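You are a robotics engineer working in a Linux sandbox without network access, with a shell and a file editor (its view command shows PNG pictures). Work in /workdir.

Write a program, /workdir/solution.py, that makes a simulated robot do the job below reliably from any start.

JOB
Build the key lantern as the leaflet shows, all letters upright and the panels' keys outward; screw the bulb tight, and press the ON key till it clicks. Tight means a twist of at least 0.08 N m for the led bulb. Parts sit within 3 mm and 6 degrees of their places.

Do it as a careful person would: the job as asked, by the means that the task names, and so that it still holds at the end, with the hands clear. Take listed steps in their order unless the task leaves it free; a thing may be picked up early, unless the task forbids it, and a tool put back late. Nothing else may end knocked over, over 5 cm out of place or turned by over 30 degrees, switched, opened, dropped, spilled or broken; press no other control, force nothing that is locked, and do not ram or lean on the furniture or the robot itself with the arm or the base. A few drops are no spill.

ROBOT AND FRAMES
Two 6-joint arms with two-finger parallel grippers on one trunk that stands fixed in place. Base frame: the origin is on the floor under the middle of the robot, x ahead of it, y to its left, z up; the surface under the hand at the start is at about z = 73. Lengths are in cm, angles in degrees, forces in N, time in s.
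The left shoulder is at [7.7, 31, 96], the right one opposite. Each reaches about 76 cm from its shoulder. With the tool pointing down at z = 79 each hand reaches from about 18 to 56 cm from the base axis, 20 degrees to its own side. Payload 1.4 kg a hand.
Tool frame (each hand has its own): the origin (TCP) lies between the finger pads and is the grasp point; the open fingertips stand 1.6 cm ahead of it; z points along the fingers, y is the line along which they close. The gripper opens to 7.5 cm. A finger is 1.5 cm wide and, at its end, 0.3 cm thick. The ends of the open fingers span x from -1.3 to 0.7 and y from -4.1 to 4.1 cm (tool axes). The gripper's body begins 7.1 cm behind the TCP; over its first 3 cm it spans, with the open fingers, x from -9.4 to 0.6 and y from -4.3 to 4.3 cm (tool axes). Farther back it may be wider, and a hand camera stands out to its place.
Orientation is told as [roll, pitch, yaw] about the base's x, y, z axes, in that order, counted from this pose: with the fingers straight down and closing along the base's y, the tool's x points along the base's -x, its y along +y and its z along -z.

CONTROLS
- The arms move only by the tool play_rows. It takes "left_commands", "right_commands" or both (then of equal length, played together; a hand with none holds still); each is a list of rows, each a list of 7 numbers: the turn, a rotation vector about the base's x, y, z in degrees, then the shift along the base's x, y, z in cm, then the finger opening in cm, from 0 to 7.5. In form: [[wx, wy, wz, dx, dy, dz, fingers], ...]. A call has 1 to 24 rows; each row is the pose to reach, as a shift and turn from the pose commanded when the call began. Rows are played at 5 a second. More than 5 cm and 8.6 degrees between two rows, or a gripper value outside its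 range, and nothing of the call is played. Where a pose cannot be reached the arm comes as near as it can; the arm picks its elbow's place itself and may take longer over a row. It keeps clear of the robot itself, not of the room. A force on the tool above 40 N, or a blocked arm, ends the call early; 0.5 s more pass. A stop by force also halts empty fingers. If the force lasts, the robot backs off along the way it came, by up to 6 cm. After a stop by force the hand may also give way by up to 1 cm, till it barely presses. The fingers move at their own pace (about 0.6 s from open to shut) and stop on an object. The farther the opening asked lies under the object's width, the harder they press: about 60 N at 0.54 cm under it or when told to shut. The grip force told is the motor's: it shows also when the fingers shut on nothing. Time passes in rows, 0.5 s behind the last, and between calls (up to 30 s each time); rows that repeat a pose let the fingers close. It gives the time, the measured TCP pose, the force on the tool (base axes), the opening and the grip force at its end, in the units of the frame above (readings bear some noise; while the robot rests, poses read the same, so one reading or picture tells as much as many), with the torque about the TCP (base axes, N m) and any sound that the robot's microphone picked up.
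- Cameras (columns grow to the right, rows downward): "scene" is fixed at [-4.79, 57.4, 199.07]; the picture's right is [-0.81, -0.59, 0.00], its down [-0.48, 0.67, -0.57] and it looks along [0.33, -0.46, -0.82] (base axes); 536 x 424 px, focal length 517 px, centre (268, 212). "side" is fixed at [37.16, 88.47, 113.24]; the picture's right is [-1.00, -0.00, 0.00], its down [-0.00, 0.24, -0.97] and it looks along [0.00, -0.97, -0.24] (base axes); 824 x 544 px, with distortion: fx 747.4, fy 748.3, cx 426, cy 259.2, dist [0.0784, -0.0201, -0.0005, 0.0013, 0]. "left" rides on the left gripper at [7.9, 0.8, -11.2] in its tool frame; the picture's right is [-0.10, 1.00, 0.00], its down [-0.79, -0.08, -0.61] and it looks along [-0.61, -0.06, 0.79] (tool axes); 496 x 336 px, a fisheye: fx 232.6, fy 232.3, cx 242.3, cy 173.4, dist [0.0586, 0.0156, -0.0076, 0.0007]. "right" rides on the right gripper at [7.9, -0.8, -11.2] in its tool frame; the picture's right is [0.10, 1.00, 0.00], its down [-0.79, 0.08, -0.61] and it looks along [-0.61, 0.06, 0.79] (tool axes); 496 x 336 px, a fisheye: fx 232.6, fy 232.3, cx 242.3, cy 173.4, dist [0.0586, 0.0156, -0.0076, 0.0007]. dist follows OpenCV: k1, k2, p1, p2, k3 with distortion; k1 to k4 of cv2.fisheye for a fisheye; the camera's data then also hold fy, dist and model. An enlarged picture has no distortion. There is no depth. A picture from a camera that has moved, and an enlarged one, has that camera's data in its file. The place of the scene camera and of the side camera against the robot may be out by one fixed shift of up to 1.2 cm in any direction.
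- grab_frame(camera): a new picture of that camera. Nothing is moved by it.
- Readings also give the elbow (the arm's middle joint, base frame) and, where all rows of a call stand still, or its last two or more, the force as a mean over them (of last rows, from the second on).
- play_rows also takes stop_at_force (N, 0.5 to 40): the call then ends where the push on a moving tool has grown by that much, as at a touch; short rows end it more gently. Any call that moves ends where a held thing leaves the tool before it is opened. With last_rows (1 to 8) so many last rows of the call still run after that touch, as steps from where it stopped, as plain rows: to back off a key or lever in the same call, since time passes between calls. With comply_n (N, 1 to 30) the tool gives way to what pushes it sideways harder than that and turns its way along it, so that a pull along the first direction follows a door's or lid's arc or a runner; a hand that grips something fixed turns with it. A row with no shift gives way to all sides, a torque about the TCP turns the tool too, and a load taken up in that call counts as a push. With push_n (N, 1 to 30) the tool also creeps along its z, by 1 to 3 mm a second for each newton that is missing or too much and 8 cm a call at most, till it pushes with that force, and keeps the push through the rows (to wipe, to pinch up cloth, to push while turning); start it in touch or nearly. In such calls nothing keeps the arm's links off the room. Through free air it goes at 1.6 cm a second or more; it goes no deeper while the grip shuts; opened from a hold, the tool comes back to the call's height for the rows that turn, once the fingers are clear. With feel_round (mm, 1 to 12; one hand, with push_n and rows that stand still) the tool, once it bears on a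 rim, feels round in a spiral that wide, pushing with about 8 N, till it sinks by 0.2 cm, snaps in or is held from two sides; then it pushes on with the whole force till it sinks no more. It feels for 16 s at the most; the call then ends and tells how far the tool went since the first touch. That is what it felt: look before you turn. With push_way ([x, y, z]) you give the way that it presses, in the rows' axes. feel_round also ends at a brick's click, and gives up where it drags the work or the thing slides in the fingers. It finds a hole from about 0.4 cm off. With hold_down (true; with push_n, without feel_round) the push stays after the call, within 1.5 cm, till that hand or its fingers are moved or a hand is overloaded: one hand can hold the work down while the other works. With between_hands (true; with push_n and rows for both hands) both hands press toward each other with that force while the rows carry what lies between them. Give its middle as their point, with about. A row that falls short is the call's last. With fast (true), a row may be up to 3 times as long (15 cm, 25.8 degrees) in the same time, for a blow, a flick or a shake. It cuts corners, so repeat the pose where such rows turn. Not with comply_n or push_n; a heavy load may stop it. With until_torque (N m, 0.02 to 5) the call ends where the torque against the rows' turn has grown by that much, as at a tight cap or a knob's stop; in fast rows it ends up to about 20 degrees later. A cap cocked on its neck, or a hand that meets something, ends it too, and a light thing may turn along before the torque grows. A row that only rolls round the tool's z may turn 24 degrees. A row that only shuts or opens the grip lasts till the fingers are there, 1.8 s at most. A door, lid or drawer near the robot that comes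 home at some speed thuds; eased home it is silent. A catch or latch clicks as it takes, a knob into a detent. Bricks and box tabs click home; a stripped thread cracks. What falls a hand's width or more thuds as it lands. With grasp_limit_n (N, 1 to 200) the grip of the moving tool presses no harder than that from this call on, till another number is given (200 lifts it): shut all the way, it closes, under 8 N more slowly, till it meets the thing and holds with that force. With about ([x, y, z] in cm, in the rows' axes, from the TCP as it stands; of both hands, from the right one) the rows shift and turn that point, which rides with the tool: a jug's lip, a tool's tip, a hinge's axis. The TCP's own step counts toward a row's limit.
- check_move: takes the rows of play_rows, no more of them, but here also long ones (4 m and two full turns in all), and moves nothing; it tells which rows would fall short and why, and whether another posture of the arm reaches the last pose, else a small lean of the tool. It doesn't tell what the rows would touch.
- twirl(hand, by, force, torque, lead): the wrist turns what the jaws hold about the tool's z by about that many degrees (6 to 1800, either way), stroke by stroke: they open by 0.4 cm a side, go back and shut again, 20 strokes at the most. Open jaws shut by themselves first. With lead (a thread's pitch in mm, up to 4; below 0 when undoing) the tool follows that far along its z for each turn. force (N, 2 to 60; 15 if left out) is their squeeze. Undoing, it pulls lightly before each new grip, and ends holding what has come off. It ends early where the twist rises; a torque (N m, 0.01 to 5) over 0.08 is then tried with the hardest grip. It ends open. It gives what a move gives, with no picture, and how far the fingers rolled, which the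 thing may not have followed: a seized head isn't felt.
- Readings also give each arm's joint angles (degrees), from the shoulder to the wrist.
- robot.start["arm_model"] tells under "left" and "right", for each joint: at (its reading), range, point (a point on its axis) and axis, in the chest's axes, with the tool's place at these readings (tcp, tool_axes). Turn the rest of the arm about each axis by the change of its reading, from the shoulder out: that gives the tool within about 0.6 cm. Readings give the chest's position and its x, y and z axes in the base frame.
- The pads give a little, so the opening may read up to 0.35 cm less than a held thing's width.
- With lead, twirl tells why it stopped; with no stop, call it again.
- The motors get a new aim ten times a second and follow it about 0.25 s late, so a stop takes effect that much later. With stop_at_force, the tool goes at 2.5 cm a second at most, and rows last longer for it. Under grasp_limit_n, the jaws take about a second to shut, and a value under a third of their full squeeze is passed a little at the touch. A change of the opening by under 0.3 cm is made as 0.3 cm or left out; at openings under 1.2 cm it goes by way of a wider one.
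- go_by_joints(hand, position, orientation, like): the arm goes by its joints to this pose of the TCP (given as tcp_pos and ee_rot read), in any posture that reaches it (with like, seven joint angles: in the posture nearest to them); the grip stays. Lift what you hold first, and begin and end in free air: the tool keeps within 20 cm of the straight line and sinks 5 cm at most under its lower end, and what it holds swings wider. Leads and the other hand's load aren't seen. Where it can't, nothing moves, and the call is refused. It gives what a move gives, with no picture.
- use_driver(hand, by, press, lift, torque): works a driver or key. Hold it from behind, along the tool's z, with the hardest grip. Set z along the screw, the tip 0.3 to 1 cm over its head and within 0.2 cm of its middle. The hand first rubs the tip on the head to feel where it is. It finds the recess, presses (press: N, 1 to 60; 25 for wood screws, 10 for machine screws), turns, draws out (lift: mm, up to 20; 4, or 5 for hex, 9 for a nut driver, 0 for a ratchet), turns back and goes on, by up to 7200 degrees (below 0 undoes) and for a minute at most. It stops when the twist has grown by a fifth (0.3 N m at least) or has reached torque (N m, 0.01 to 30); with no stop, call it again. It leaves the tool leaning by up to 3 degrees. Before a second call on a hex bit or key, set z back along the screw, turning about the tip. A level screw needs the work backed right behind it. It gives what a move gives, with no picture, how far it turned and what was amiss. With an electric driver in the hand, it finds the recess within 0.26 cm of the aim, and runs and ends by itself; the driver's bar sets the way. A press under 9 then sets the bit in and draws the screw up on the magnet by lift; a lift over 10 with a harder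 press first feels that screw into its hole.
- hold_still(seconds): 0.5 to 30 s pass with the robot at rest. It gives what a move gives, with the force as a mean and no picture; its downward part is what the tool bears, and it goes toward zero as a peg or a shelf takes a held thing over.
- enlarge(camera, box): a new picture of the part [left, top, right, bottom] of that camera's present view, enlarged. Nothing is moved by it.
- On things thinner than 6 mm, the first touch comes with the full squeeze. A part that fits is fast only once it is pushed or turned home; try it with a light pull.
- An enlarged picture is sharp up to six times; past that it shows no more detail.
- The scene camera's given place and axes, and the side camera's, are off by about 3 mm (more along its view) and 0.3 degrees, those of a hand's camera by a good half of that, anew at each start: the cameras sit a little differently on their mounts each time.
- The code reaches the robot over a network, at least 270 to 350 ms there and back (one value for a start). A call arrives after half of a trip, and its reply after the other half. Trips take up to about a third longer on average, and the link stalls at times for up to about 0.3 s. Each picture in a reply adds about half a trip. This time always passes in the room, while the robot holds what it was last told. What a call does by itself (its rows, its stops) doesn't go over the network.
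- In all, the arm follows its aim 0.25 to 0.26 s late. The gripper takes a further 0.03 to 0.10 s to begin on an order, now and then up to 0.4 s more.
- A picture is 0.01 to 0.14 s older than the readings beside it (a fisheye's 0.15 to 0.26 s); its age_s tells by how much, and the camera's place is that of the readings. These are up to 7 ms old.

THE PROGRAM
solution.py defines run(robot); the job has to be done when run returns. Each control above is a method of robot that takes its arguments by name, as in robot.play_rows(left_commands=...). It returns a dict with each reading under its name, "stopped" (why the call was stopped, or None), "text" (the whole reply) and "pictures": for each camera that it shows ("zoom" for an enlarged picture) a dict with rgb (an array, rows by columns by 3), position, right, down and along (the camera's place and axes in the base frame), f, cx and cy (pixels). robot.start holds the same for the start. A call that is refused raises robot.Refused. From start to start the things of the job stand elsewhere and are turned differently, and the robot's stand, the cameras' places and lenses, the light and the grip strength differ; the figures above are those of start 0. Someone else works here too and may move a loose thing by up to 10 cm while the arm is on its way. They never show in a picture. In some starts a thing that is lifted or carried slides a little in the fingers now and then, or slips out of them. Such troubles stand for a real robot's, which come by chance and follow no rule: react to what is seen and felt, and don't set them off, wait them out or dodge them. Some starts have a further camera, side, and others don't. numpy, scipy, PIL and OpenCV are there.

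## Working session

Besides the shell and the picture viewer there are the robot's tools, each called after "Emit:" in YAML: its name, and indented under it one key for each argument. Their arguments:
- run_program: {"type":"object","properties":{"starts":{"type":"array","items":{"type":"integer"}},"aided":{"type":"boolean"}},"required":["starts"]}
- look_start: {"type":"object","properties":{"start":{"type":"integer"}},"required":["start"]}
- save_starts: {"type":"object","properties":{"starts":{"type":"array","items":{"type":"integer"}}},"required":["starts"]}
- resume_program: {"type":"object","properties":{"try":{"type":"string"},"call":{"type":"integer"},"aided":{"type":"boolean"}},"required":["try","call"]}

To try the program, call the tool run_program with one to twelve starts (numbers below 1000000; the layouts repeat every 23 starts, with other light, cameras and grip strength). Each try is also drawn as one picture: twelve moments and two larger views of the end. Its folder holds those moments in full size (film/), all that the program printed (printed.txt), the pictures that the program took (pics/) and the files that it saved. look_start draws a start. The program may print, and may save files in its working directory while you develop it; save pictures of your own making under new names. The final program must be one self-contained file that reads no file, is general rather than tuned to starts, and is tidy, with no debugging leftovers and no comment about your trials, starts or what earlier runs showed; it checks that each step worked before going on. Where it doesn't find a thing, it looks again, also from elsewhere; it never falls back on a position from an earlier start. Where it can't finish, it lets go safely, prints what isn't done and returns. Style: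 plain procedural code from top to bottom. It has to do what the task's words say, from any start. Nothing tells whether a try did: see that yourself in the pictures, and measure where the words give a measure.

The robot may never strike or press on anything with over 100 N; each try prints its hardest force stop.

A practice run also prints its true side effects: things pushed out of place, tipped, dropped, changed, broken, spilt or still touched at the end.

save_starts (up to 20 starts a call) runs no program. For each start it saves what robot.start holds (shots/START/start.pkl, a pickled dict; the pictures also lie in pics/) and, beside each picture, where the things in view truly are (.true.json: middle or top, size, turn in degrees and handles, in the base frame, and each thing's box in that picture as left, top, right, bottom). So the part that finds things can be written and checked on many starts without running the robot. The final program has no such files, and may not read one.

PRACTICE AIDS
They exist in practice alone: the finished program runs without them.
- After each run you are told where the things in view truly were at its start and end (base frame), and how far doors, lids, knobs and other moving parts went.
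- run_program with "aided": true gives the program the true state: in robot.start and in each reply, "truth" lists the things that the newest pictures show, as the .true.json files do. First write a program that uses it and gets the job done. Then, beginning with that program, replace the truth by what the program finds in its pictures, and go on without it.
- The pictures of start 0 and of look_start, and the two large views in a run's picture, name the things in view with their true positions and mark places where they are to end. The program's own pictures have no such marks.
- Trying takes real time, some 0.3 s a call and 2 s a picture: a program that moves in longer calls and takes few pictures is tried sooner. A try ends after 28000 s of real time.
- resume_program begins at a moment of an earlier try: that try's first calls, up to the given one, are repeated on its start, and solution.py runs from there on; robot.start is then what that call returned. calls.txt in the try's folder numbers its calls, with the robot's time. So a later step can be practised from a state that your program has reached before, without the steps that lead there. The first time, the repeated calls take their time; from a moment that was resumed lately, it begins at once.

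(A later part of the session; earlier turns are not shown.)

```bash
cd /workdir; sed -n '196,275p' runs/040_start306/log.txt | cut -c1-230
```

```text
195 c342 t=669 left post 3 [ 0.01 -0.03 -0.02 -0.03 -0.19  0.52]
196 c342 t=669 DONE post 3 
197 c342 t=669 plan post 4 ('right', 9, 5, 17)
198 c344 t=674 round post board [ 0.77  0.81 80.03]
199 c345 t=674 refit post 4 [ 0.74  4.   30.57 31.1  28.9 ]
200 c348 t=679 refit post 4 [ 0.88  1.   52.16 49.79 47.78]
201 c350 t=683 closed post 4 [ 1.74 -0.17 -0.04 -0.26  0.06 -0.31  0.01]
202 c352 t=685 refit post 4 [ 0.87  1.   43.75 40.7  39.73]
203 c352 t=685 onward post 4 5.0
204 c355 t=692 TROUBLE post 4 the right arm was stopped: stopped in row 11 (right hand): the held thing left the tool; the commanded pose is now the measured one
205 c358 t=696 refit post 4 [  0.38   4.   -36.04  -7.27 -21.05]
206 c360 t=700 refit post 4 [ 0.63 12.    6.45 12.5  13.05]
207 c364 t=712 identify plinth [  0.77 137.67   0.  ]
208 c367 t=722 refit post 4 [  0.29   4.   -38.96 -16.72 -26.05]
209 c369 t=726 refit post 4 [ 0.66 12.    9.88 15.85 17.96]
210 c369 t=726 plan post 4 ('right', 9, 5, 18)
211 c372 t=733 round post board [ 0.77  0.45 -1.08]
212 c373 t=733 refit post 4 [  0.28  12.   -45.25 -36.26 -17.67]
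213 c373 t=733 TROUBLE post 4 the post 4 is not as it was
214 c376 t=743 identify plinth [  0.83 156.64   0.  ]
215 c380 t=754 refit post 4 [  0.59  12.   -34.57   3.29  10.05]
216 c380 t=754 plan post 4 ('right', 14, 10, 38)
217 c383 t=760 round post board [ 0.71  0.43 -4.05]
218 c384 t=760 refit post 4 [  0.04   1.   -40.05 -41.54 -44.57]
219 c384 t=760 TROUBLE post 4 the post 4 is not as it was
220 c387 t=769 identify plinth [  0.8  147.07   0.  ]
221 c391 t=780 refit post 4 [  0.47   1.     1.63  -7.07 -12.06]
222 c393 t=784 refit post 4 [  0.42   4.   -17.43  -2.16 -17.2 ]
223 c397 t=793 wide right 
224 c399 t=797 wide right 
225 c401 t=801 wide right 
226 c403 t=805 wide right 
227 c406 t=814 wide left 
228 c408 t=818 wide left 
229 c410 t=821 wide left 
230 c412 t=826 wide left 
231 c413 t=826 identify post 4 [ 0.36 -5.55  0.  ]
232 c414 t=826 identify post 4 [ 0.6  11.24  0.  ]
233 c417 t=838 identify post 4 [0.49 2.86 0.  ]
234 c419 t=842 identify post 4 [ 0.58 10.36  0.  ]
235 c422 t=847 wide right 
236 c424 t=850 wide right 
237 c426 t=854 wide right 
238 c428 t=858 wide right 
239 c431 t=867 wide left 
240 c433 t=871 wide left 
241 c435 t=874 wide left 
242 c437 t=878 wide left 
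243 c438 t=878 identify post 4 [0.48 0.79 0.  ]
244 c441 t=889 wide right 
245 c443 t=893 wide right 
246 c445 t=896 wide right 
247 c447 t=900 wide right 
248 c450 t=910 wide left 
249 c452 t=914 wide left 
250 c454 t=917 wide left 
251 c456 t=921 wide left 
252 c457 t=921 identify post 4 [0.53 5.71 0.  ]
253 c461 t=933 wide right 
254 c463 t=936 wide right 
255 c465 t=940 wide right 
256 c467 t=945 wide right 
257 c471 t=956 wide left 
258 c473 t=961 wide left 
259 c475 t=965 wide left 
260 c477 t=969 wide left 
261 c478 t=969 identify post 4 [0.65 9.49 0.  ]
262 c482 t=981 wide right 
263 c484 t=985 wide right 
264 c486 t=989 wide right 
265 c488 t=993 wide right 
266 c492 t=1004 wide left 
267 c494 t=1008 wide left 
268 c496 t=1012 wide left 
269 c498 t=1016 wide left 
270 c499 t=1016 identify post 4 [ 0.38 -6.24  0.  ]
271 c499 t=1016 TROUBLE post 4 cannot find the post 4
272 c501 t=1020 identify plinth [  0.84 147.3    0.  ]
273 c504 t=1031 wide right 
274 c506 t=1035 wide right 
```

```bash
cd /workdir; sed -n '338,362p' runs/040_start315/log.txt | cut -c1-230; echo; sed -n '30,90p' runs/040_start313/log.txt | cut -c1-230; cat dev/w.py; cat dev/mv.py
```

```text
337 c546 t=1077 sunk panel 3 [ 0.14 -0.07  1.71 -0.24 -0.11  0.17]
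338 c547 t=1080 sunk panel 3 [-0.   -0.22  0.09 -0.06 -0.01 -0.15]
339 c551 t=1084 refit panel 3 [ 0.92  1.   17.91 16.02 15.  ]
340 c551 t=1084 left panel 3 [-0.03 -0.    0.04 -0.13 -0.14 -0.21]
341 c551 t=1084 DONE panel 3 
342 c551 t=1084 plan panel 4 ('left', 25, 15, 30)
343 c553 t=1090 round panel board [  0.82   0.82 103.46]
344 c554 t=1090 refit panel 4 [ 0.9   1.   37.38 35.02 21.29]
345 c556 t=1093 refit panel 4 [ 0.92  1.   38.66 36.16 34.63]
346 c558 t=1097 closed panel 4 [ 0.32 -0.16  0.08 -0.17 -0.17  0.18  0.25]
347 c560 t=1098 refit panel 4 [ 0.9   1.   31.24 28.99 27.89]
348 c560 t=1098 onward panel 4 11.0
349 c563 t=1104 TROUBLE panel 4 the left arm was stopped: stopped in row 8 (left hand): the held thing left the tool; the commanded pose is now the measured one
350 c566 t=1108 refit panel 4 [  0.07  12.   -62.33 -70.86 -42.16]
351 c568 t=1113 refit panel 4 [ 0.46  1.    0.77 -4.39 -6.17]
352 c570 t=1113 identify panel 4 [0.47 0.79 1.  ]
353 c572 t=1119 wide left 
354 c573 t=1119 identify panel 4 [ 0.98 31.88  0.  ]
355 c575 t=1124 identify panel 4 [ 0.91 22.55  0.  ]
356 c578 t=1133 identify plinth [  0.79 189.95   0.  ]
357 c580 t=1138 identify panel 4 [ 0.82 22.6   0.  ]
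358 c580 t=1138 TROUBLE panel 4 no way to bring the panel 4 to its place
359 c582 t=1143 identify plinth [  0.77 174.31   0.  ]
360 c584 t=1149 identify panel 4 [ 0.84 24.07  0.  ]
361 c584 t=1149 TROUBLE panel 4 no way to bring the panel 4 to its place

 29 c57 t=123 rack panel 4 [26.18 -0.03  0.26]
 30 c57 t=123 SURVEYED  
 31 c57 t=123 site  [ 36.     0.6   88.11 182.2  577.29]
 32 c57 t=123 plan plinth ('left', 9, 5, 20)
 33 c61 t=136 refit plinth [ 0.8   1.   45.66 43.15 41.41]
 34 c63 t=139 refit plinth [ 0.8   1.   46.06 43.8  41.86]
 35 c67 t=146 closed plinth [ 2.48 -0.07  0.07 -0.18  0.35 -0.22  0.1 ]
 36 c69 t=147 refit plinth [ 0.81  1.   38.89 36.46 34.99]
 37 c71 t=153 round post board [ 0.51  0.71 65.29]
 38 c71 t=153 round panel board [  0.56   0.72 173.21]
 39 c71 t=153 round bulb [1.   0.9  6.17]
 40 c71 t=153 round tube [ 0.83  0.79 11.25]
 41 c72 t=153 refit plinth [ 0.85  1.   43.77 40.99 39.33]
 42 c81 t=167 identify plinth [ 0.8  64.72  0.  ]
 43 c81 t=167 DONE plinth 
 44 c81 t=167 plan keycap ('right', 265, 72, 18)
 45 c85 t=182 round post board [  0.44   0.29 -28.86]
 46 c85 t=182 TROUBLE keycap the post board has been moved
 47 c88 t=189 identify post board [  0.84 145.54   0.  ]
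 48 c91 t=199 identify plinth [ 0.73 53.36  0.  ]
 49 c95 t=214 identify keycap [0.8  6.39 1.  ]
 50 c95 t=214 plan keycap ('right', 290, 101, 13)
 51 c98 t=228 round post board [ 0.49  0.8  52.89]
 52 c99 t=228 refit keycap [ 0.76 12.    2.51  4.7   5.  ]
 53 c99 t=228 letters keycap [  0.02 179.94]
 54 c103 t=234 refit keycap [0.73 1.   5.99 5.4  5.  ]
 55 c103 t=234 letters keycap [ 0.01 89.98]
 56 c107 t=241 closed keycap [  1.27  -0.04  -0.58  -0.02 -13.42  -1.7  -13.69]
 57 c109 t=242 refit keycap [0.59 1.   2.02 1.6  1.39]
 58 c109 t=242 onward keycap inf
 59 c109 t=242 stopover keycap [ 34.06 -13.86  73.9  189.15]
 60 c112 t=253 round post board [ 0.48  0.4  -9.35]
 61 c113 t=253 refit keycap [0.67 1.   3.07 2.19 1.97]
 62 c122 t=267 identify keycap [0.77 7.33 1.  ]
 63 c122 t=267 left keycap [ -14.46   10.05   -2.03 -110.2   -36.17 -103.61]
 64 c122 t=267 plan keycap ('left', 110, 21, 37)
 65 c126 t=285 round post board [  0.46   0.35 -12.84]
 66 c126 t=285 TROUBLE keycap the post board has been moved
 67 c130 t=296 identify post board [  0.8  149.19   0.  ]
 68 c134 t=306 identify plinth [ 0.74 55.34  0.  ]
 69 c137 t=315 identify keycap [0.81 8.31 1.  ]
 70 c137 t=315 plan keycap ('left', 129, 40, 36)
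 71 c141 t=333 round post board [ 0.41  0.76 25.67]
 72 c142 t=333 refit keycap [0.84 4.   8.92 9.16 8.93]
 73 c142 t=333 letters keycap [4.29 0.53]
 74 c146 t=338 refit keycap [0.76 1.   8.26 8.13 7.58]
 75 c146 t=338 letters keycap [3.65 0.6 ]
 76 c149 t=344 closed keycap [ 1.73 -0.01  0.05  0.14  0.06 -0.23  0.07]
 77 c151 t=346 refit keycap [0.91 1.   7.88 6.84 6.17]
 78 c151 t=346 onward keycap inf
 79 c151 t=346 stopover keycap [ 34.24 -13.85  73.46  93.45]
 80 c154 t=355 round plinth [ 0.71  0.89 55.6 ]
 81 c154 t=355 round frame [  0.74   0.15 -33.72]
 82 c154 t=355 TROUBLE keycap the frame has been moved
 83 c158 t=368 identify frame [ 0.63 20.04  0.  ]
 84 c160 t=372 identify frame [ 0.76 32.62  0.  ]
 85 c162 t=376 identify plinth [ 0.83 71.83  0.  ]
 86 c162 t=376 onward keycap inf
 87 c162 t=376 stopover keycap [ 33.93 -11.28  73.46  94.65]
 88 c166 t=391 round plinth [ 0.62  0.9  50.01]
 89 c166 t=391 round post board [ 0.45  0.88 49.17]
from lib import *
# usage: w.py RUNPREFIX COLS SCALE start:idx ...
ims=[];lab=[];C={}
for a in sys.argv[4:]:
    s,ii=a.split(':'); r=f'{sys.argv[1]}_start{s}'; L=C.setdefault(r,None) or read_log(r); C[r]=L
    for i in ii.split(','):
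        n,v,st=L[int(i)][:3]
        if v is None: continue
        set_state(st); k=float(sys.argv[3])
        ims.append(overlay(remake(v),k=k) if not os.environ.get('RAW') else cv2.resize(v['rgb'],None,fx=k,fy=k,interpolation=cv2.INTER_AREA)); lab.append(f'{s}:{i} {n}')
sheet(ims,int(sys.argv[2]),labels=lab)
from lib import *
import glob
# mv.py PREFIX : true moves of plinth and boards between log entries
for r in sorted(glob.glob('/workdir/runs/%s*'%sys.argv[1])):
    r=os.path.basename(r); last={}; out=[]
    for i,e in enumerate(read_log(r)):
        for t in e[5] or []:
            n=t['name']
            if any(w in n for w in sys.argv[2:] or ('plinth','board')):
                p=np.r_[t['centre'][:2],t['yaw']/8]
                if n in last and norm((p-last[n]+22.5)%45-22.5)>.6: out.append('%s@%d[%s] %s'%(n[-11:],i,e[0],(((p-last[n]+22.5)%45-22.5)*(1,1,8)).round(1)))
                last[n]=p
    print(r,*out,sep='\n   ')
```

```bash
cd /workdir/dev; python3 mv.py 040 board plinth | head -60; RAW=1 python3 w.py 040 3 0.9 306:205,206,208,212,232,261 315:350,354,355
```

```text
040_start300
   tern plinth@63[round panel board] [ -6.8   0.9 173. ]
040_start301
   tern plinth@40[refit plinth] [-0.3 -0.2 -7. ]
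   tern plinth@41[round post board] [ -12.8    5.4 -156. ]
040_start302
   tern plinth@41[round panel board] [-10.    4.4  67. ]
   tern plinth@44[identify plinth] [0.7 0.5 7. ]
040_start303
   tern plinth@41[refit plinth] [-0.8  0.5  0. ]
   tern plinth@42[round post board] [-12.3   2.7  25. ]
   tern plinth@46[identify plinth] [ 0.1 -0.4 13. ]
   tern plinth@148[refit bulb] [-1.1  0.9  1. ]
040_start305
   tern plinth@43[round tube] [ -5.7   4.6 132. ]
040_start306
   tern plinth@39[round tube] [-11.1   8.  165. ]
040_start308
   tern plinth@70[refit plinth] [ 0.3 -0.1 10. ]
   tern plinth@71[round post board] [ -8.    8.3 -50. ]
040_start313
   tern plinth@36[refit plinth] [-0.7  0.7  7. ]
   tern plinth@37[round post board] [-11.2   3.   68. ]
   post board@60[round post board] [-3.6  1.  10. ]
040_start315
   tern plinth@43[refit plinth] [-0.9 -0.4  7. ]
   tern plinth@44[round panel board] [ -11.3    5.3 -176. ]
   tern plinth@47[identify plinth] [0.6 0.4 0. ]
040_start318
   tern plinth@45[refit plinth] [-0.3 -0.3  7. ]
   tern plinth@46[round panel board] [-12.    4.2  -4. ]
   tern plinth@49[identify plinth] [ 0.7 -0.4 -1. ]
040_start321
   tern plinth@42[refit plinth] [-0.8 -0.3  1. ]
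   tern plinth@43[round tube] [ -6.9   9.  -43. ]
   panel board@314[closed panel 4] [-0.4  0.6 -4. ]
   panel board@315[refit panel 4] [-0.6  0.2 -2. ]
040_start322
   tern plinth@38[round panel board] [-4.2  1.3 82. ]
```

View /workdir/m.png

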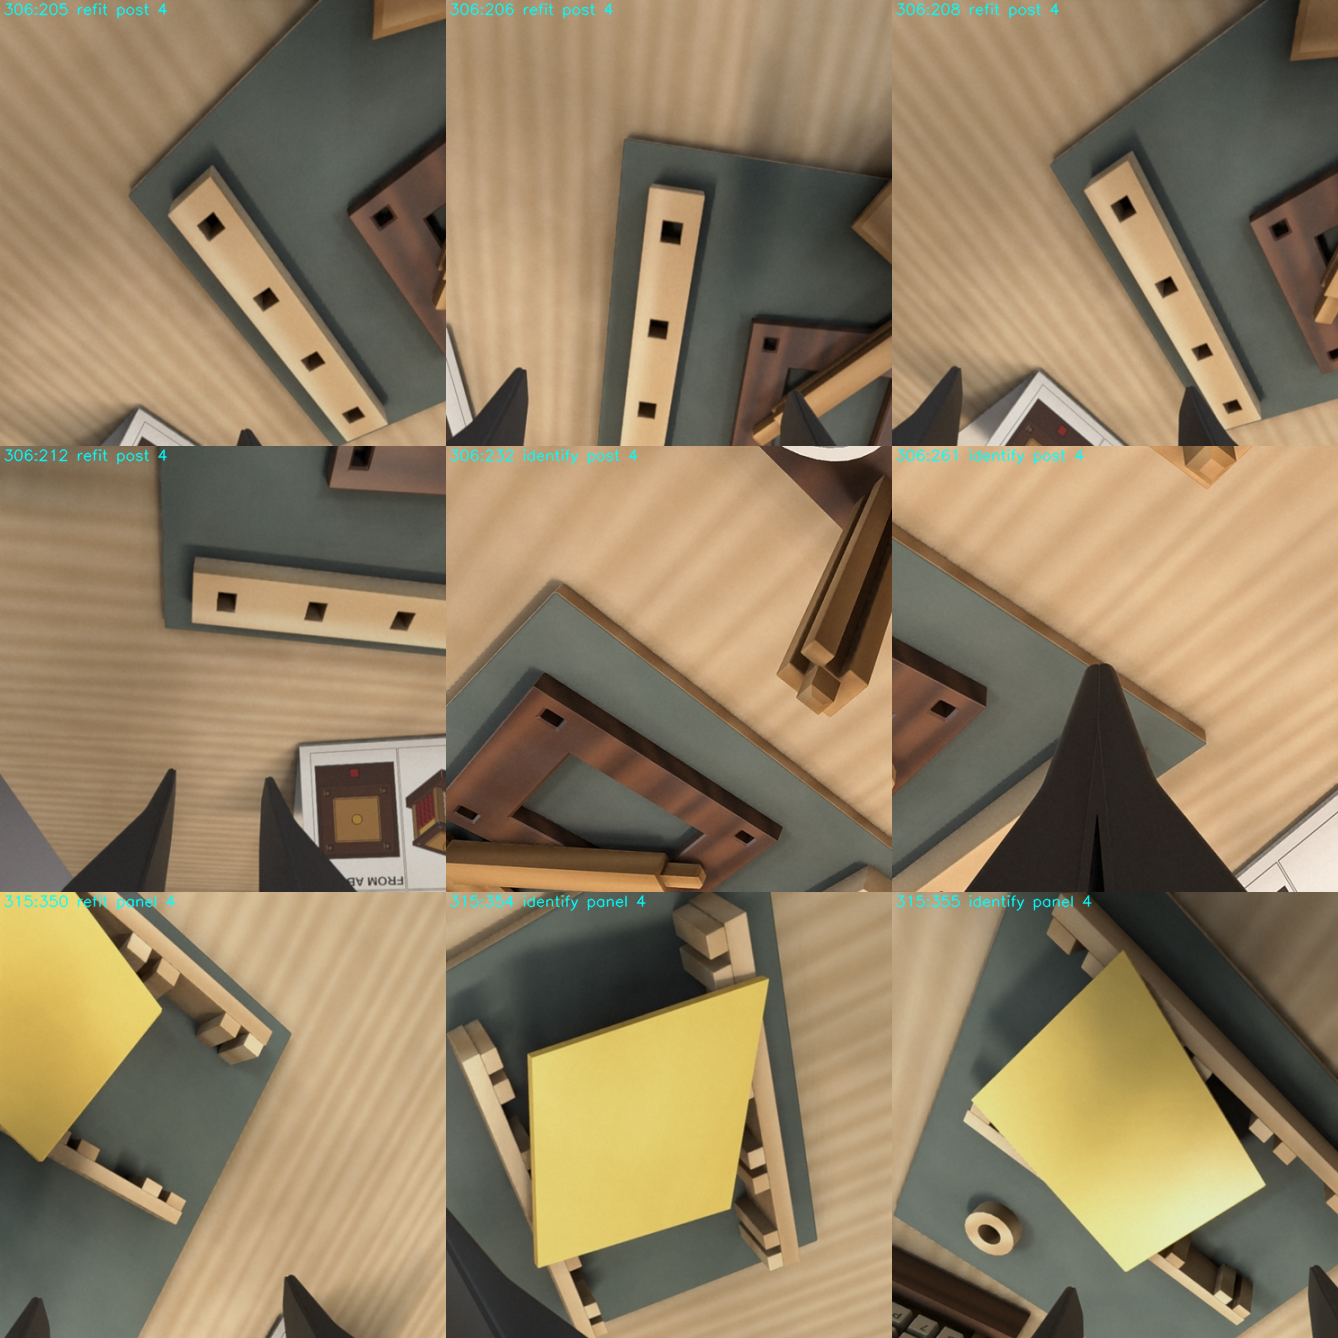

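```bash
cd /workdir; for b in 029 030 031 032 033 035 036 037 038 039 040; do n=$(ls -d runs/${b}_start* 2>/dev/null | wc -l); echo "== $b ($n)"; grep -H "left the tool\|not in the fingers" runs/${b}_start*/log.txt 2>/dev/null | sed 's#runs/##; s#/log.txt##; s#the commanded.*##; s#was stopped: ##' | cut -c1-150; done
```

```text
== 029 (4)
== 030 (1)
== 031 (1)
== 032 (10)
032_start117:205 c425 t=858 TROUBLE panel 1 the left arm stopped in row 5 (left hand): the held thing left the tool; 
== 033 (4)
== 035 (8)
== 036 (8)
== 037 (12)
037_start174:124 c256 t=502 TROUBLE tube the left arm stopped in row 5 (left hand): the held thing left the tool; 
== 038 (12)
038_start232:295 c520 t=1000 TROUBLE post 4 the right arm stopped in row 6 (right hand): the held thing left the tool; 
038_start232:319 c569 t=1087 TROUBLE post 4 the right arm stopped in row 7 (right hand): the held thing left the tool; 
038_start248:156 c273 t=525 TROUBLE tube the left arm stopped in row 8 (left hand): the held thing left the tool; 
== 039 (12)
039_start255: 44 c81 t=173 TROUBLE plinth the right arm stopped in row 14 (right hand): the held thing left the tool; 
039_start258:257 c456 t=881 TROUBLE panel 1 the left arm stopped in row 5 (left hand): the held thing left the tool; 
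039_start264: 42 c77 t=164 TROUBLE plinth the right arm stopped in row 4 (right hand): the held thing left the tool; 
039_start269:326 c538 t=1070 TROUBLE panel 2 the left arm stopped in row 9 (left hand): the held thing left the tool; 
039_start275:288 c499 t=939 TROUBLE panel 1 the left arm stopped in row 5 (left hand): the held thing left the tool; 
== 040 (12)
040_start306:204 c355 t=692 TROUBLE post 4 the right arm stopped in row 11 (right hand): the held thing left the tool; 
040_start308: 59 c107 t=228 TROUBLE plinth the right arm stopped in row 1 (right hand): the held thing left the tool; 
040_start308:421 c662 t=1279 TROUBLE roof the right arm stopped in row 11 (right hand): the held thing left the tool; 
040_start315:129 c211 t=422 TROUBLE bulb the right arm stopped in row 6 (right hand): the held thing left the tool; 
040_start315:349 c563 t=1104 TROUBLE panel 4 the left arm stopped in row 8 (left hand): the held thing left the tool; 
```

```bash
cd /workdir; cat src/70_finding* 
```

```text
# ---------------------------------------------------------------- finding things

# Mean and spread of log(red / green), log(blue / green) and log(green), each less that of the table.
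COLOURS = {"table": ((0, 0, -0.05), (0.045, 0.04, 0.22)), "walnut": ((0.16, 0.03, -0.62), (0.075, 0.055, 0.25)),
           "white": ((-0.11, 0.2, 0.08), (0.06, 0.06, 0.2)), "green": ((-0.16, 0.14, -0.5), (0.07, 0.045, 0.25)),
           "yellow": ((0.03, -0.44, -0.1), (0.07, 0.12, 0.2)), "beech": ((0.13, -0.18, -0.3), (0.055, 0.07, 0.3)),
           "brass": ((0.24, -0.7, -0.6), (0.12, 0.28, 0.35)), "red": ((0.8, 0.11, -1.0), (0.22, 0.1, 0.45)),
           "gray": ((-0.11, 0.27, -1.2), (0.08, 0.06, 0.5))}
BRIGHT_TABLE = np.array([5.44, 5.3, 5.06])
AREA = np.array([(20, -68), (70, 58)])
STATIONS = np.array([(23, -30, 4), (22, 10, 4), (43, 12, 12), (46, -32, 14)])  # reach, bearing and pitch of the tool
HEADINGS = turn(z=np.arange(0, 360, 30))

# The turns after which a thing looks nearly the same.
LIKENESSES = {"plinth": shift(y=-1.6) @ QUARTERS @ shift(y=1.6), "keycap": QUARTERS, "panel": QUARTERS[::2],
              "post": products(shift(z=5.15), turn(x=[0, 180]), shift(z=-5.15), QUARTERS)}


def ground(points, skip=None):
    """The height of the table, board or plinth under some points."""
    heights = np.full(points.shape[:-1], TABLE)
    for name in SUPPORTS:
        if known(name) and name != skip:
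            top = SHAPES[name]["bounds"][0]
            inside = (np.abs(carry(inverse(where(name)), points) - top[:3])[..., :2] < top[3:5]).all(-1)
            heights[inside] = where(name)[2, 3]
    return heights


def sampled(view, image, points):
    """An image's values where points of the base frame show; its border stands for all that is out of view."""
    at = project(view, carry(inverse(where(CAMERAS[view["hand"]])), points))
    x, y = np.moveaxis(np.clip(at, 0, np.array(image.shape[1::-1]) - 1).astype(int), -1, 0)
    return image[y, x]


def tones_of(logs):
    return np.stack([logs[..., 0] - logs[..., 1], logs[..., 2] - logs[..., 1], logs[..., 1]], -1)


def colour_odds(view):
    """For each colour, how likely each pixel is to have it. The table, even overexposed, is the reference."""
    logs, brightest = np.log(np.pad(view["rgb"][1:-1, 1:-1], ((1, 1), (1, 1), (0, 0))).astype(np.float32) + 8), np.log(260)
    table = sampled(view, logs, np.c_[random.uniform((32, -65), (68, 55), (4000, 2)), np.full(4000, TABLE)])
    table = table[(table[:, 1] > 4.4) & (table[:, 2] < table[:, 1] - 0.08)]
    table = np.median(table[table[:, 1] >= np.median(table[:, 1]) - 0.2], 0) if len(table) else BRIGHT_TABLE
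    table = np.where(table < brightest, table, np.maximum(table, table[2] + (0.38, 0.24, 0)))
    world.arms[view["hand"]].table, odds, tones = table, {}, tones_of(logs)
    for colour, ((red, blue, green), spread) in COLOURS.items():
        mean = tones_of(np.minimum(table + green + (red, 0, blue), brightest))
        odds[colour] = np.exp(-0.5 * (((tones - mean) / spread) ** 2).sum(-1))
    total = sum(odds.values()) + 0.01
    return {colour: (item / total).astype(np.float32) for colour, item in odds.items()}


def colour_maps(view):
    """The colours' odds, less what belongs to known things."""
    if "colours" not in view:
        view["colours"] = colour_odds(view)
    maps = {colour: item.copy() for colour, item in view["colours"].items()}
    for name in things():
        for index, bounds in enumerate(SHAPES[name]["bounds"]):
            points = carry(in_camera(view, name), skin([bounds + (0, 0, 0, 0.15, 0.15, 0.15, 0)]))
            if (points[:, 2] > 1).any():
                outline = cv2.convexHull(project(view, points[points[:, 2] > 1]).astype(np.int32))
                for colour in [SHAPES[name]["spots"][0][0]] if name in SUPPORTS and index == 0 else maps:
                    cv2.fillConvexPoly(maps[colour], outline, 0)
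    return maps


def guesses(view, name):
    """The two places where a thing's colours fit a wide picture best, each as likely resting poses."""
    maps, patches, rests = colour_maps(view), SHAPES[name]["spots"], np.array(RESTS[name][0])
    colour, _, points = patches[0]
    middle, size = points.mean(0), norm(points - points.mean(0), axis=1).max()

    def poses_of(trials):
        poses = turn(z=trials[:, 2]) @ rests[trials[:, 3].astype(int)]
        poses[:, :2, 3] += trials[:, :2] - carry(poses, [middle])[:, 0, :2]
        poses[:, 2, 3] += TABLE if name in STANDING else ground(trials[:, :3])
        return poses

    def scores_of(trials):
        poses = poses_of(trials)
        return sum(weight * sampled(view, maps[key], carry(poses, probes)).mean(1) for key, weight, probes in patches)

    def refined(best, freedom):
        for step in (1.0, 0.5, 0.25):
            near = best + random.normal(size=(100, 4)) * step * (0.5 + size / 12, 0.5 + size / 12, freedom, 0)
            near = np.r_[[best], near]
            best = near[scores_of(near).argmax()]
        return best

    facing = name in STANDING and name != "plinth"
    low, high = ((64, -35), (90, 25)) if name == "leaflet" else AREA
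    trials = np.c_[random.uniform(low, high, (40000, 2)), random.uniform(-1, 1, 40000) * (45 if facing else 180) - 90,
                   random.integers(len(rests), size=40000)]
    trials = trials[norm(trials[:, :2] - where(CAMERAS[view["hand"]])[:2, 3], axis=1) < 33 + size]
    probes = points[random.integers(len(points), size=(len(trials), 2))]
    trials = trials[sampled(view, maps[colour], carry(poses_of(trials), probes)).min(1) > 0.4][:4000]
    places = []
    while len(trials) and len(places) < 2:
        starts = trials[np.argsort(-scores_of(trials))[:4]]
        best = max((refined(start, 5 + 50 / size) for start in starts), key=lambda trial: scores_of(trial[None])[0])
        if scores_of(best[None])[0] < 0.5:
            break
        others = [(*best[:2], best[2] + yaw, rest) for rest in range(len(rests)) for yaw in range(0, 360, 30)]
        others = np.array([best] + [refined(np.array(other), 0) for other in others if size < 6])
        scores = scores_of(others)
        order = np.argsort(0.06 * others[:, 3] - scores)
        places.append(poses_of(others[order[scores[order] > 0.7 * scores.max()]]))
        trials = trials[norm(trials[:, :2] - best[:2], axis=1) > size + 2]
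    return places


def recognise(view, name, poses, angle, length, parent=None):
    """Tries poses for a thing on a picture and keeps the best. Returns its quality, evidence and lead in evidence."""
    saved, results = snapshot(), []
    for pose in poses:
        restore(saved)
        assume(name, parent, inverse(where(parent)) @ pose, angle, length, where(parent) if parent in HANDS else None)
        results.append((*match(view, [name] + children(name)), snapshot()))
    results.sort(key=lambda result: -result[1])
    quality, evidence, best = results[0]
    restore(best)
    return quality, evidence, evidence - max([0] + [result[1] for result in results[1:]])


def tones_at(view, points):
    return tones_of(np.log(sampled(view, view["rgb"], points) + 8.0) - world.arms[view["hand"]].table)


def rightly_coloured(view, name):
    """Whether enough of what shows of the keycap is red, or of a white thing bright and whiter than the table."""
    colour, _, points = SHAPES[name]["spots"][0]
    points = carry(where(name), points)
    tones = tones_at(view, points[in_sight(view["hand"], points, skip=[name])])
    if colour == "red":
        return np.sum(tones[:, 0] > 0.25) >= 0.4 * len(tones)
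    white, table = (norm(((tones - COLOURS[key][0]) / COLOURS[key][1])[:, :2], axis=1) for key in ("white", "table"))
    return np.sum((white < table) & (tones[:, 2] > -0.4)) > len(tones) / 2


def pale_globe(view):
    """Whether the bulb shows pale all over where it is believed to be. The socket's brass collar has the same outline."""
    centre = where("bulb")[:3, 3]
    axes = np.linalg.svd([where(CAMERAS[view["hand"]])[:3, 3] - centre])[2]
    points = centre + np.concatenate([circle(radius, 0, count=12) for radius in (0.5, 1, 1.4)]) @ axes[[1, 2, 0]]
    red, blue, _ = tones_at(view, points[in_sight(view["hand"], points, skip=["bulb", "plinth"])]).T
    return np.sum((red > 0.1) | (blue < -0.2)) < 6


def read_letters(view):
    """Turns the keycap's believed pose by quarters, where its letters fit clearly better so."""
    saved, pose = snapshot(), where("keycap")
    lead = recognise(view, "keycap", pose @ QUARTERS, 2, 0.1, world.parents["keycap"])[2]
    report("letters", "keycap", view, [lead, norm(turn_of(inverse(pose) @ where("keycap")))])
    if lead < 1.2 or norm(turn_of(inverse(pose) @ where("keycap"))) < 45:
        restore(saved)


def identify(view, name, poses):
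    """Fits the best of some rough poses, and then the best of its likenesses. Returns the quality, or 0 for no fit."""
    saved, tilt = snapshot(), RESTS[name][1]
    angle, length = ((tilt, tilt, 5), (2, 2, 0.05)) if name in STANDING else ((tilt, tilt, 11), (0.7, 0.7, 0.5))
    recognise(view, name, poses, angle, length)
    poses = where(name) @ LIKENESSES.get(kind(name), [np.eye(4)])
    restore(saved)
    quality, evidence, _ = recognise(view, name, poses, np.minimum(angle, 5), length)
    report("identify", name, view, [quality, evidence, float(rightly_coloured(view, name))])
    needed = min(1.5 * size_of(name), 25) + 9 * len(children(name)) * (name != "plinth")
    if quality < 0.58 or evidence < needed or name in ("keycap", "bulb", "tube") and not rightly_coloured(view, name):
        restore(saved)
        return 0.0
    return quality


def lay_down(name):
    """Tells the filter that a loose thing's lowest points lie on what is under them."""
    points = carry(where(name), np.unique(np.reshape(SHAPES[name]["lines"], (-1, 3)), axis=0))
    points = np.r_[points, np.reshape([where(name)[:3, 3] - (0, 0, radius) for radius in SHAPES[name]["balls"]], (-1, 3))]
    heights = ground(points)
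    spaces = points[:, 2] - heights
    low = np.flatnonzero((spaces < spaces.min() + 0.15) & (np.ptp(ground(points[:, None] + square(0.6, 0)), axis=1) == 0))
    under = [board for board in SUPPORTS if np.allclose(heights[low], where(board)[2, 3])] or [None]
    if -2 < spaces.min() < 0.7 and len(low):
        moves = sensitivity(name) - sensitivity(under[0])
        rows = moves[5] + np.outer(points[low, 1], moves[0]) - np.outer(points[low, 0], moves[1])
        observe(rows, -spaces[low], np.full(len(low), 0.025 * np.sqrt(len(low))))


def search(wide, name):
    """Looks for a thing in a wide picture, and checks each likely place on an enlarged one."""
    for poses in guesses(wide, name):
        assume(name, None, poses[0], 1, 1)
        view = wide if name == "leaflet" else photograph(wide["hand"], middle_of(name), size_of(name) + 2)
        forget(name)
        if identify(view, name, poses[0] @ LIKENESSES[name] if name == "plinth" else poses):
            return True
    return False


def park(hand):
    goal = station(hand, 24, 50, 12, 100)
    if np.abs(joints_now(hand) - goal).max() > 8:
        travel(hand, goal)


def fill_racks():
    """The posts and panels stand in the racks of boards that are yet to be found."""
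    for board in SUPPORTS[1:]:
        assume(board, None, shift(), 0, 0)
    for name, x, yaw in zip(POSTS, (-8.4, -2.8, 2.8, 8.4), (180, 90, 180, 270)):
        assume(name, "post board", shift(x, 8.73, 2.05) @ turn(z=yaw), 0.7, 0.1)
    for name, y in zip(PANELS, PANEL_ROWS):
        assume(name, "panel board", shift(-5, y) @ turn(x=2), 1.0, 0.12)
    for board in SUPPORTS[1:]:
        forget(board)


def review(view, skip=None):
    """Fits every standing or lying thing that a picture shows, and returns the names of those that fit."""
    return [name for name in things() if world.parents[name] is None and name not in ("leaflet", skip)
            and confirm(view, [name] + [child for child in children(name) if child != skip], 0.55)]


def share_shown(view, name):
    """How much of a thing lies in a picture with nothing else in front of it."""
    points = carry(where(name), skin(SHAPES[name]["bounds"]))
    seen = carry(inverse(where(CAMERAS[view["hand"]])), points)
    at = project(view, seen)
    inside = (seen[:, 2] > 3) & (at > 0).all(1) & (at < view["rgb"].shape[1::-1]).all(1)
    return np.mean(inside & in_sight(view["hand"], points, skip=[name] + children(name)))


def look_round(hand, skip):
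    """Makes sure that nobody has moved the things that stand or lie near a hand."""
    view = photograph(hand)
    for name in things():
        near = norm((middle_of(name) - where(hand)[:3, 3])[:2]) < 18 + size_of(name)
        if near and world.parents[name] is None and name not in ("leaflet", skip) and share_shown(view, name) > 0.4:
            saved = snapshot()
            quality, evidence = match(view, [name] + children(name))
            restore(saved)
            report("round", name, view, [share_shown(view, name), quality, evidence])
            if quality < 0.35 and np.isfinite(evidence) and world.notes["moved"].count(name) < 2:
                world.notes["moved"].append(name)
                raise Trouble(f"the {name} has been moved")


def find(names, first="right"):
    """Looks over the table with both hands, from other places each round, until the things are found."""
    for attempt in range(4):
        for hand in sorted(HANDS, key=lambda hand: hand != first):
            for far, bearing, pitch in STATIONS + random.normal(size=STATIONS.shape) * (2, 12, 0) * (attempt > 1):
                if all(map(known, names)):
                    break
                park(OTHER[hand])
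                travel(hand, station(hand, far, bearing, pitch), 7.5 * (attempt % 3 < 2))
                view = photograph(hand)
                review(view)
                report("wide", hand, view)
                for name in names:
                    if not known(name) and (name in STANDING or all(map(known, SUPPORTS))):
                        search(view, name)
    missing = [name for name in names if not known(name)]
    if missing:
        raise Trouble("cannot find the " + ", ".join(missing))


def nearer_hand(point):
    return HANDS[int(point[1] < 0)]


def resting(name):
    """The pose believed of a thing, and every way that it could rest there."""
    poses = products(HEADINGS, np.array(RESTS[name][0]))
    poses[:, :3, 3] += middle_of(name) - carry(poses, carry(inverse(where(name)), [middle_of(name)]))[:, 0]
    return np.r_[[where(name)], poses]


def close_view(name, towards=(0, 0, 1)):
    """Takes a camera to a thing and returns an enlarged picture of it."""
    middle = middle_of(name)
    hand = min(HANDS, key=lambda hand: (hand != nearer_hand(middle)) + 2 * (bool(load_of(hand)) and abs(middle[1]) < 20))
    park(OTHER[hand])
    points = carry(where(name), skin(SHAPES[name]["bounds"]))
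    go_and_view(hand, middle, 19 + size_of(name), towards, points + unit(points - middle) * 0.5 + (0, 0, 0.5), [name] + children(name))
    return photograph(hand, middle, size_of(name) + 2.5)


def examine(name):
    """Makes sure on a close picture how a thing lies, and seeks it anew if it is gone."""
    for attempt in range(8):
        if not known(name):
            find([name])
        middle, parent = middle_of(name), world.parents[name]
        view = close_view(name, carry(turn(z=110 * attempt), [(-0.35, -0.25, 1)])[0])
        review(view, name)
        if parent:
            if refit(view, name, 1.0, 0.15) > 0.55:
                return
        else:
            quality = identify(view, name, resting(name) if size_of(name) < 5.5 else [where(name)])
            if quality > 0.72 - 0.03 * attempt and share_shown(view, name) > 0.6 - 0.06 * attempt:
                if name not in STANDING:
                    lay_down(name)
                return
            if quality:
                continue
        if attempt % 2:
            forget(name)
            if not search(photograph(view["hand"]), name):
                find([name], nearer_hand(middle))
    raise Trouble(f"cannot make out how the {name} lies")


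def stripe(view, name, quarter):
    """How surely one face of a post shows the dark stripe of a groove, or below zero that it shows none."""
    face = where(name) @ quarter
    points = carry(face, [(0.9, y, z) for y in (-0.58, 0, 0.58) for z in np.linspace(3, 10.8, 12)])
    left, middle, right = np.log(sampled(view, view["rgb"], points)[:, 1] + 8.0).reshape(3, -1)
    seen = in_sight(view["hand"], points, skip=[name]).reshape(3, -1).all(0)
    facing = unit(where(CAMERAS[view["hand"]])[:3, 3] - points.mean(0)) @ face[:3, 0]
    return (facing > 0.25) * np.clip((np.minimum(left, right) - middle) / 0.2 - 0.5, -1, 1)[seen].sum()


def rack_view(board, side):
    """A close picture of a board's rack from its front and one side, with all in it fitted."""
    for _ in range(3):
        view = close_view(board, where(board)[:3, :3] @ (side, -0.6, 1))
        if confirm(view, [board] + children(board), 0.55):
            return view
        examine(board)
    raise Trouble(f"cannot make out the rack on the {board}")


def read_posts():
    """Looks which way the posts' grooves face."""
    stripes = np.zeros((4, 4))
    for side in (-0.5, 0.5):
        view = rack_view("post board", side)
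        stripes += [[stripe(view, name, quarter) for quarter in QUARTERS] for name in POSTS]
    for name, scores in zip(POSTS, stripes + np.roll(stripes, -1, 1)):
        assume(name, "post board", world.poses[name] @ QUARTERS[np.argmax(scores + (6, 0, 0, 0))], 0.7, 0.1)
    report("posts", None, view, stripes.round().astype(int).tolist())


def read_panels():
    """Looks which way the panels' keys face, and which two panels are red."""
    hand, redness = rack_view("panel board", 0)["hand"], {}
    for name in PANELS:
        view, saved, pose = photograph(hand, middle_of(name) + (0, 0, 2), 6), snapshot(), where(name)
        lead = recognise(view, name, pose @ LIKENESSES["panel"], 0.7, 0.1, "panel board")[2]
        if lead < 8:
            restore(saved)
        keys = carry(where(name), [(x, -0.8, z) for x in (-2.9, -1, 1, 2.9) for z in (5.5, 7.5, 8.1)])
        redness[name] = np.average(tones_at(view, keys)[:, 0], weights=0.01 + in_sight(hand, keys, skip=[name]))
        report("rack", name, view, [lead, redness[name], norm(turn_of(inverse(pose) @ where(name)))])
    world.notes["red"] = sorted(PANELS, key=redness.get)[2:]
```

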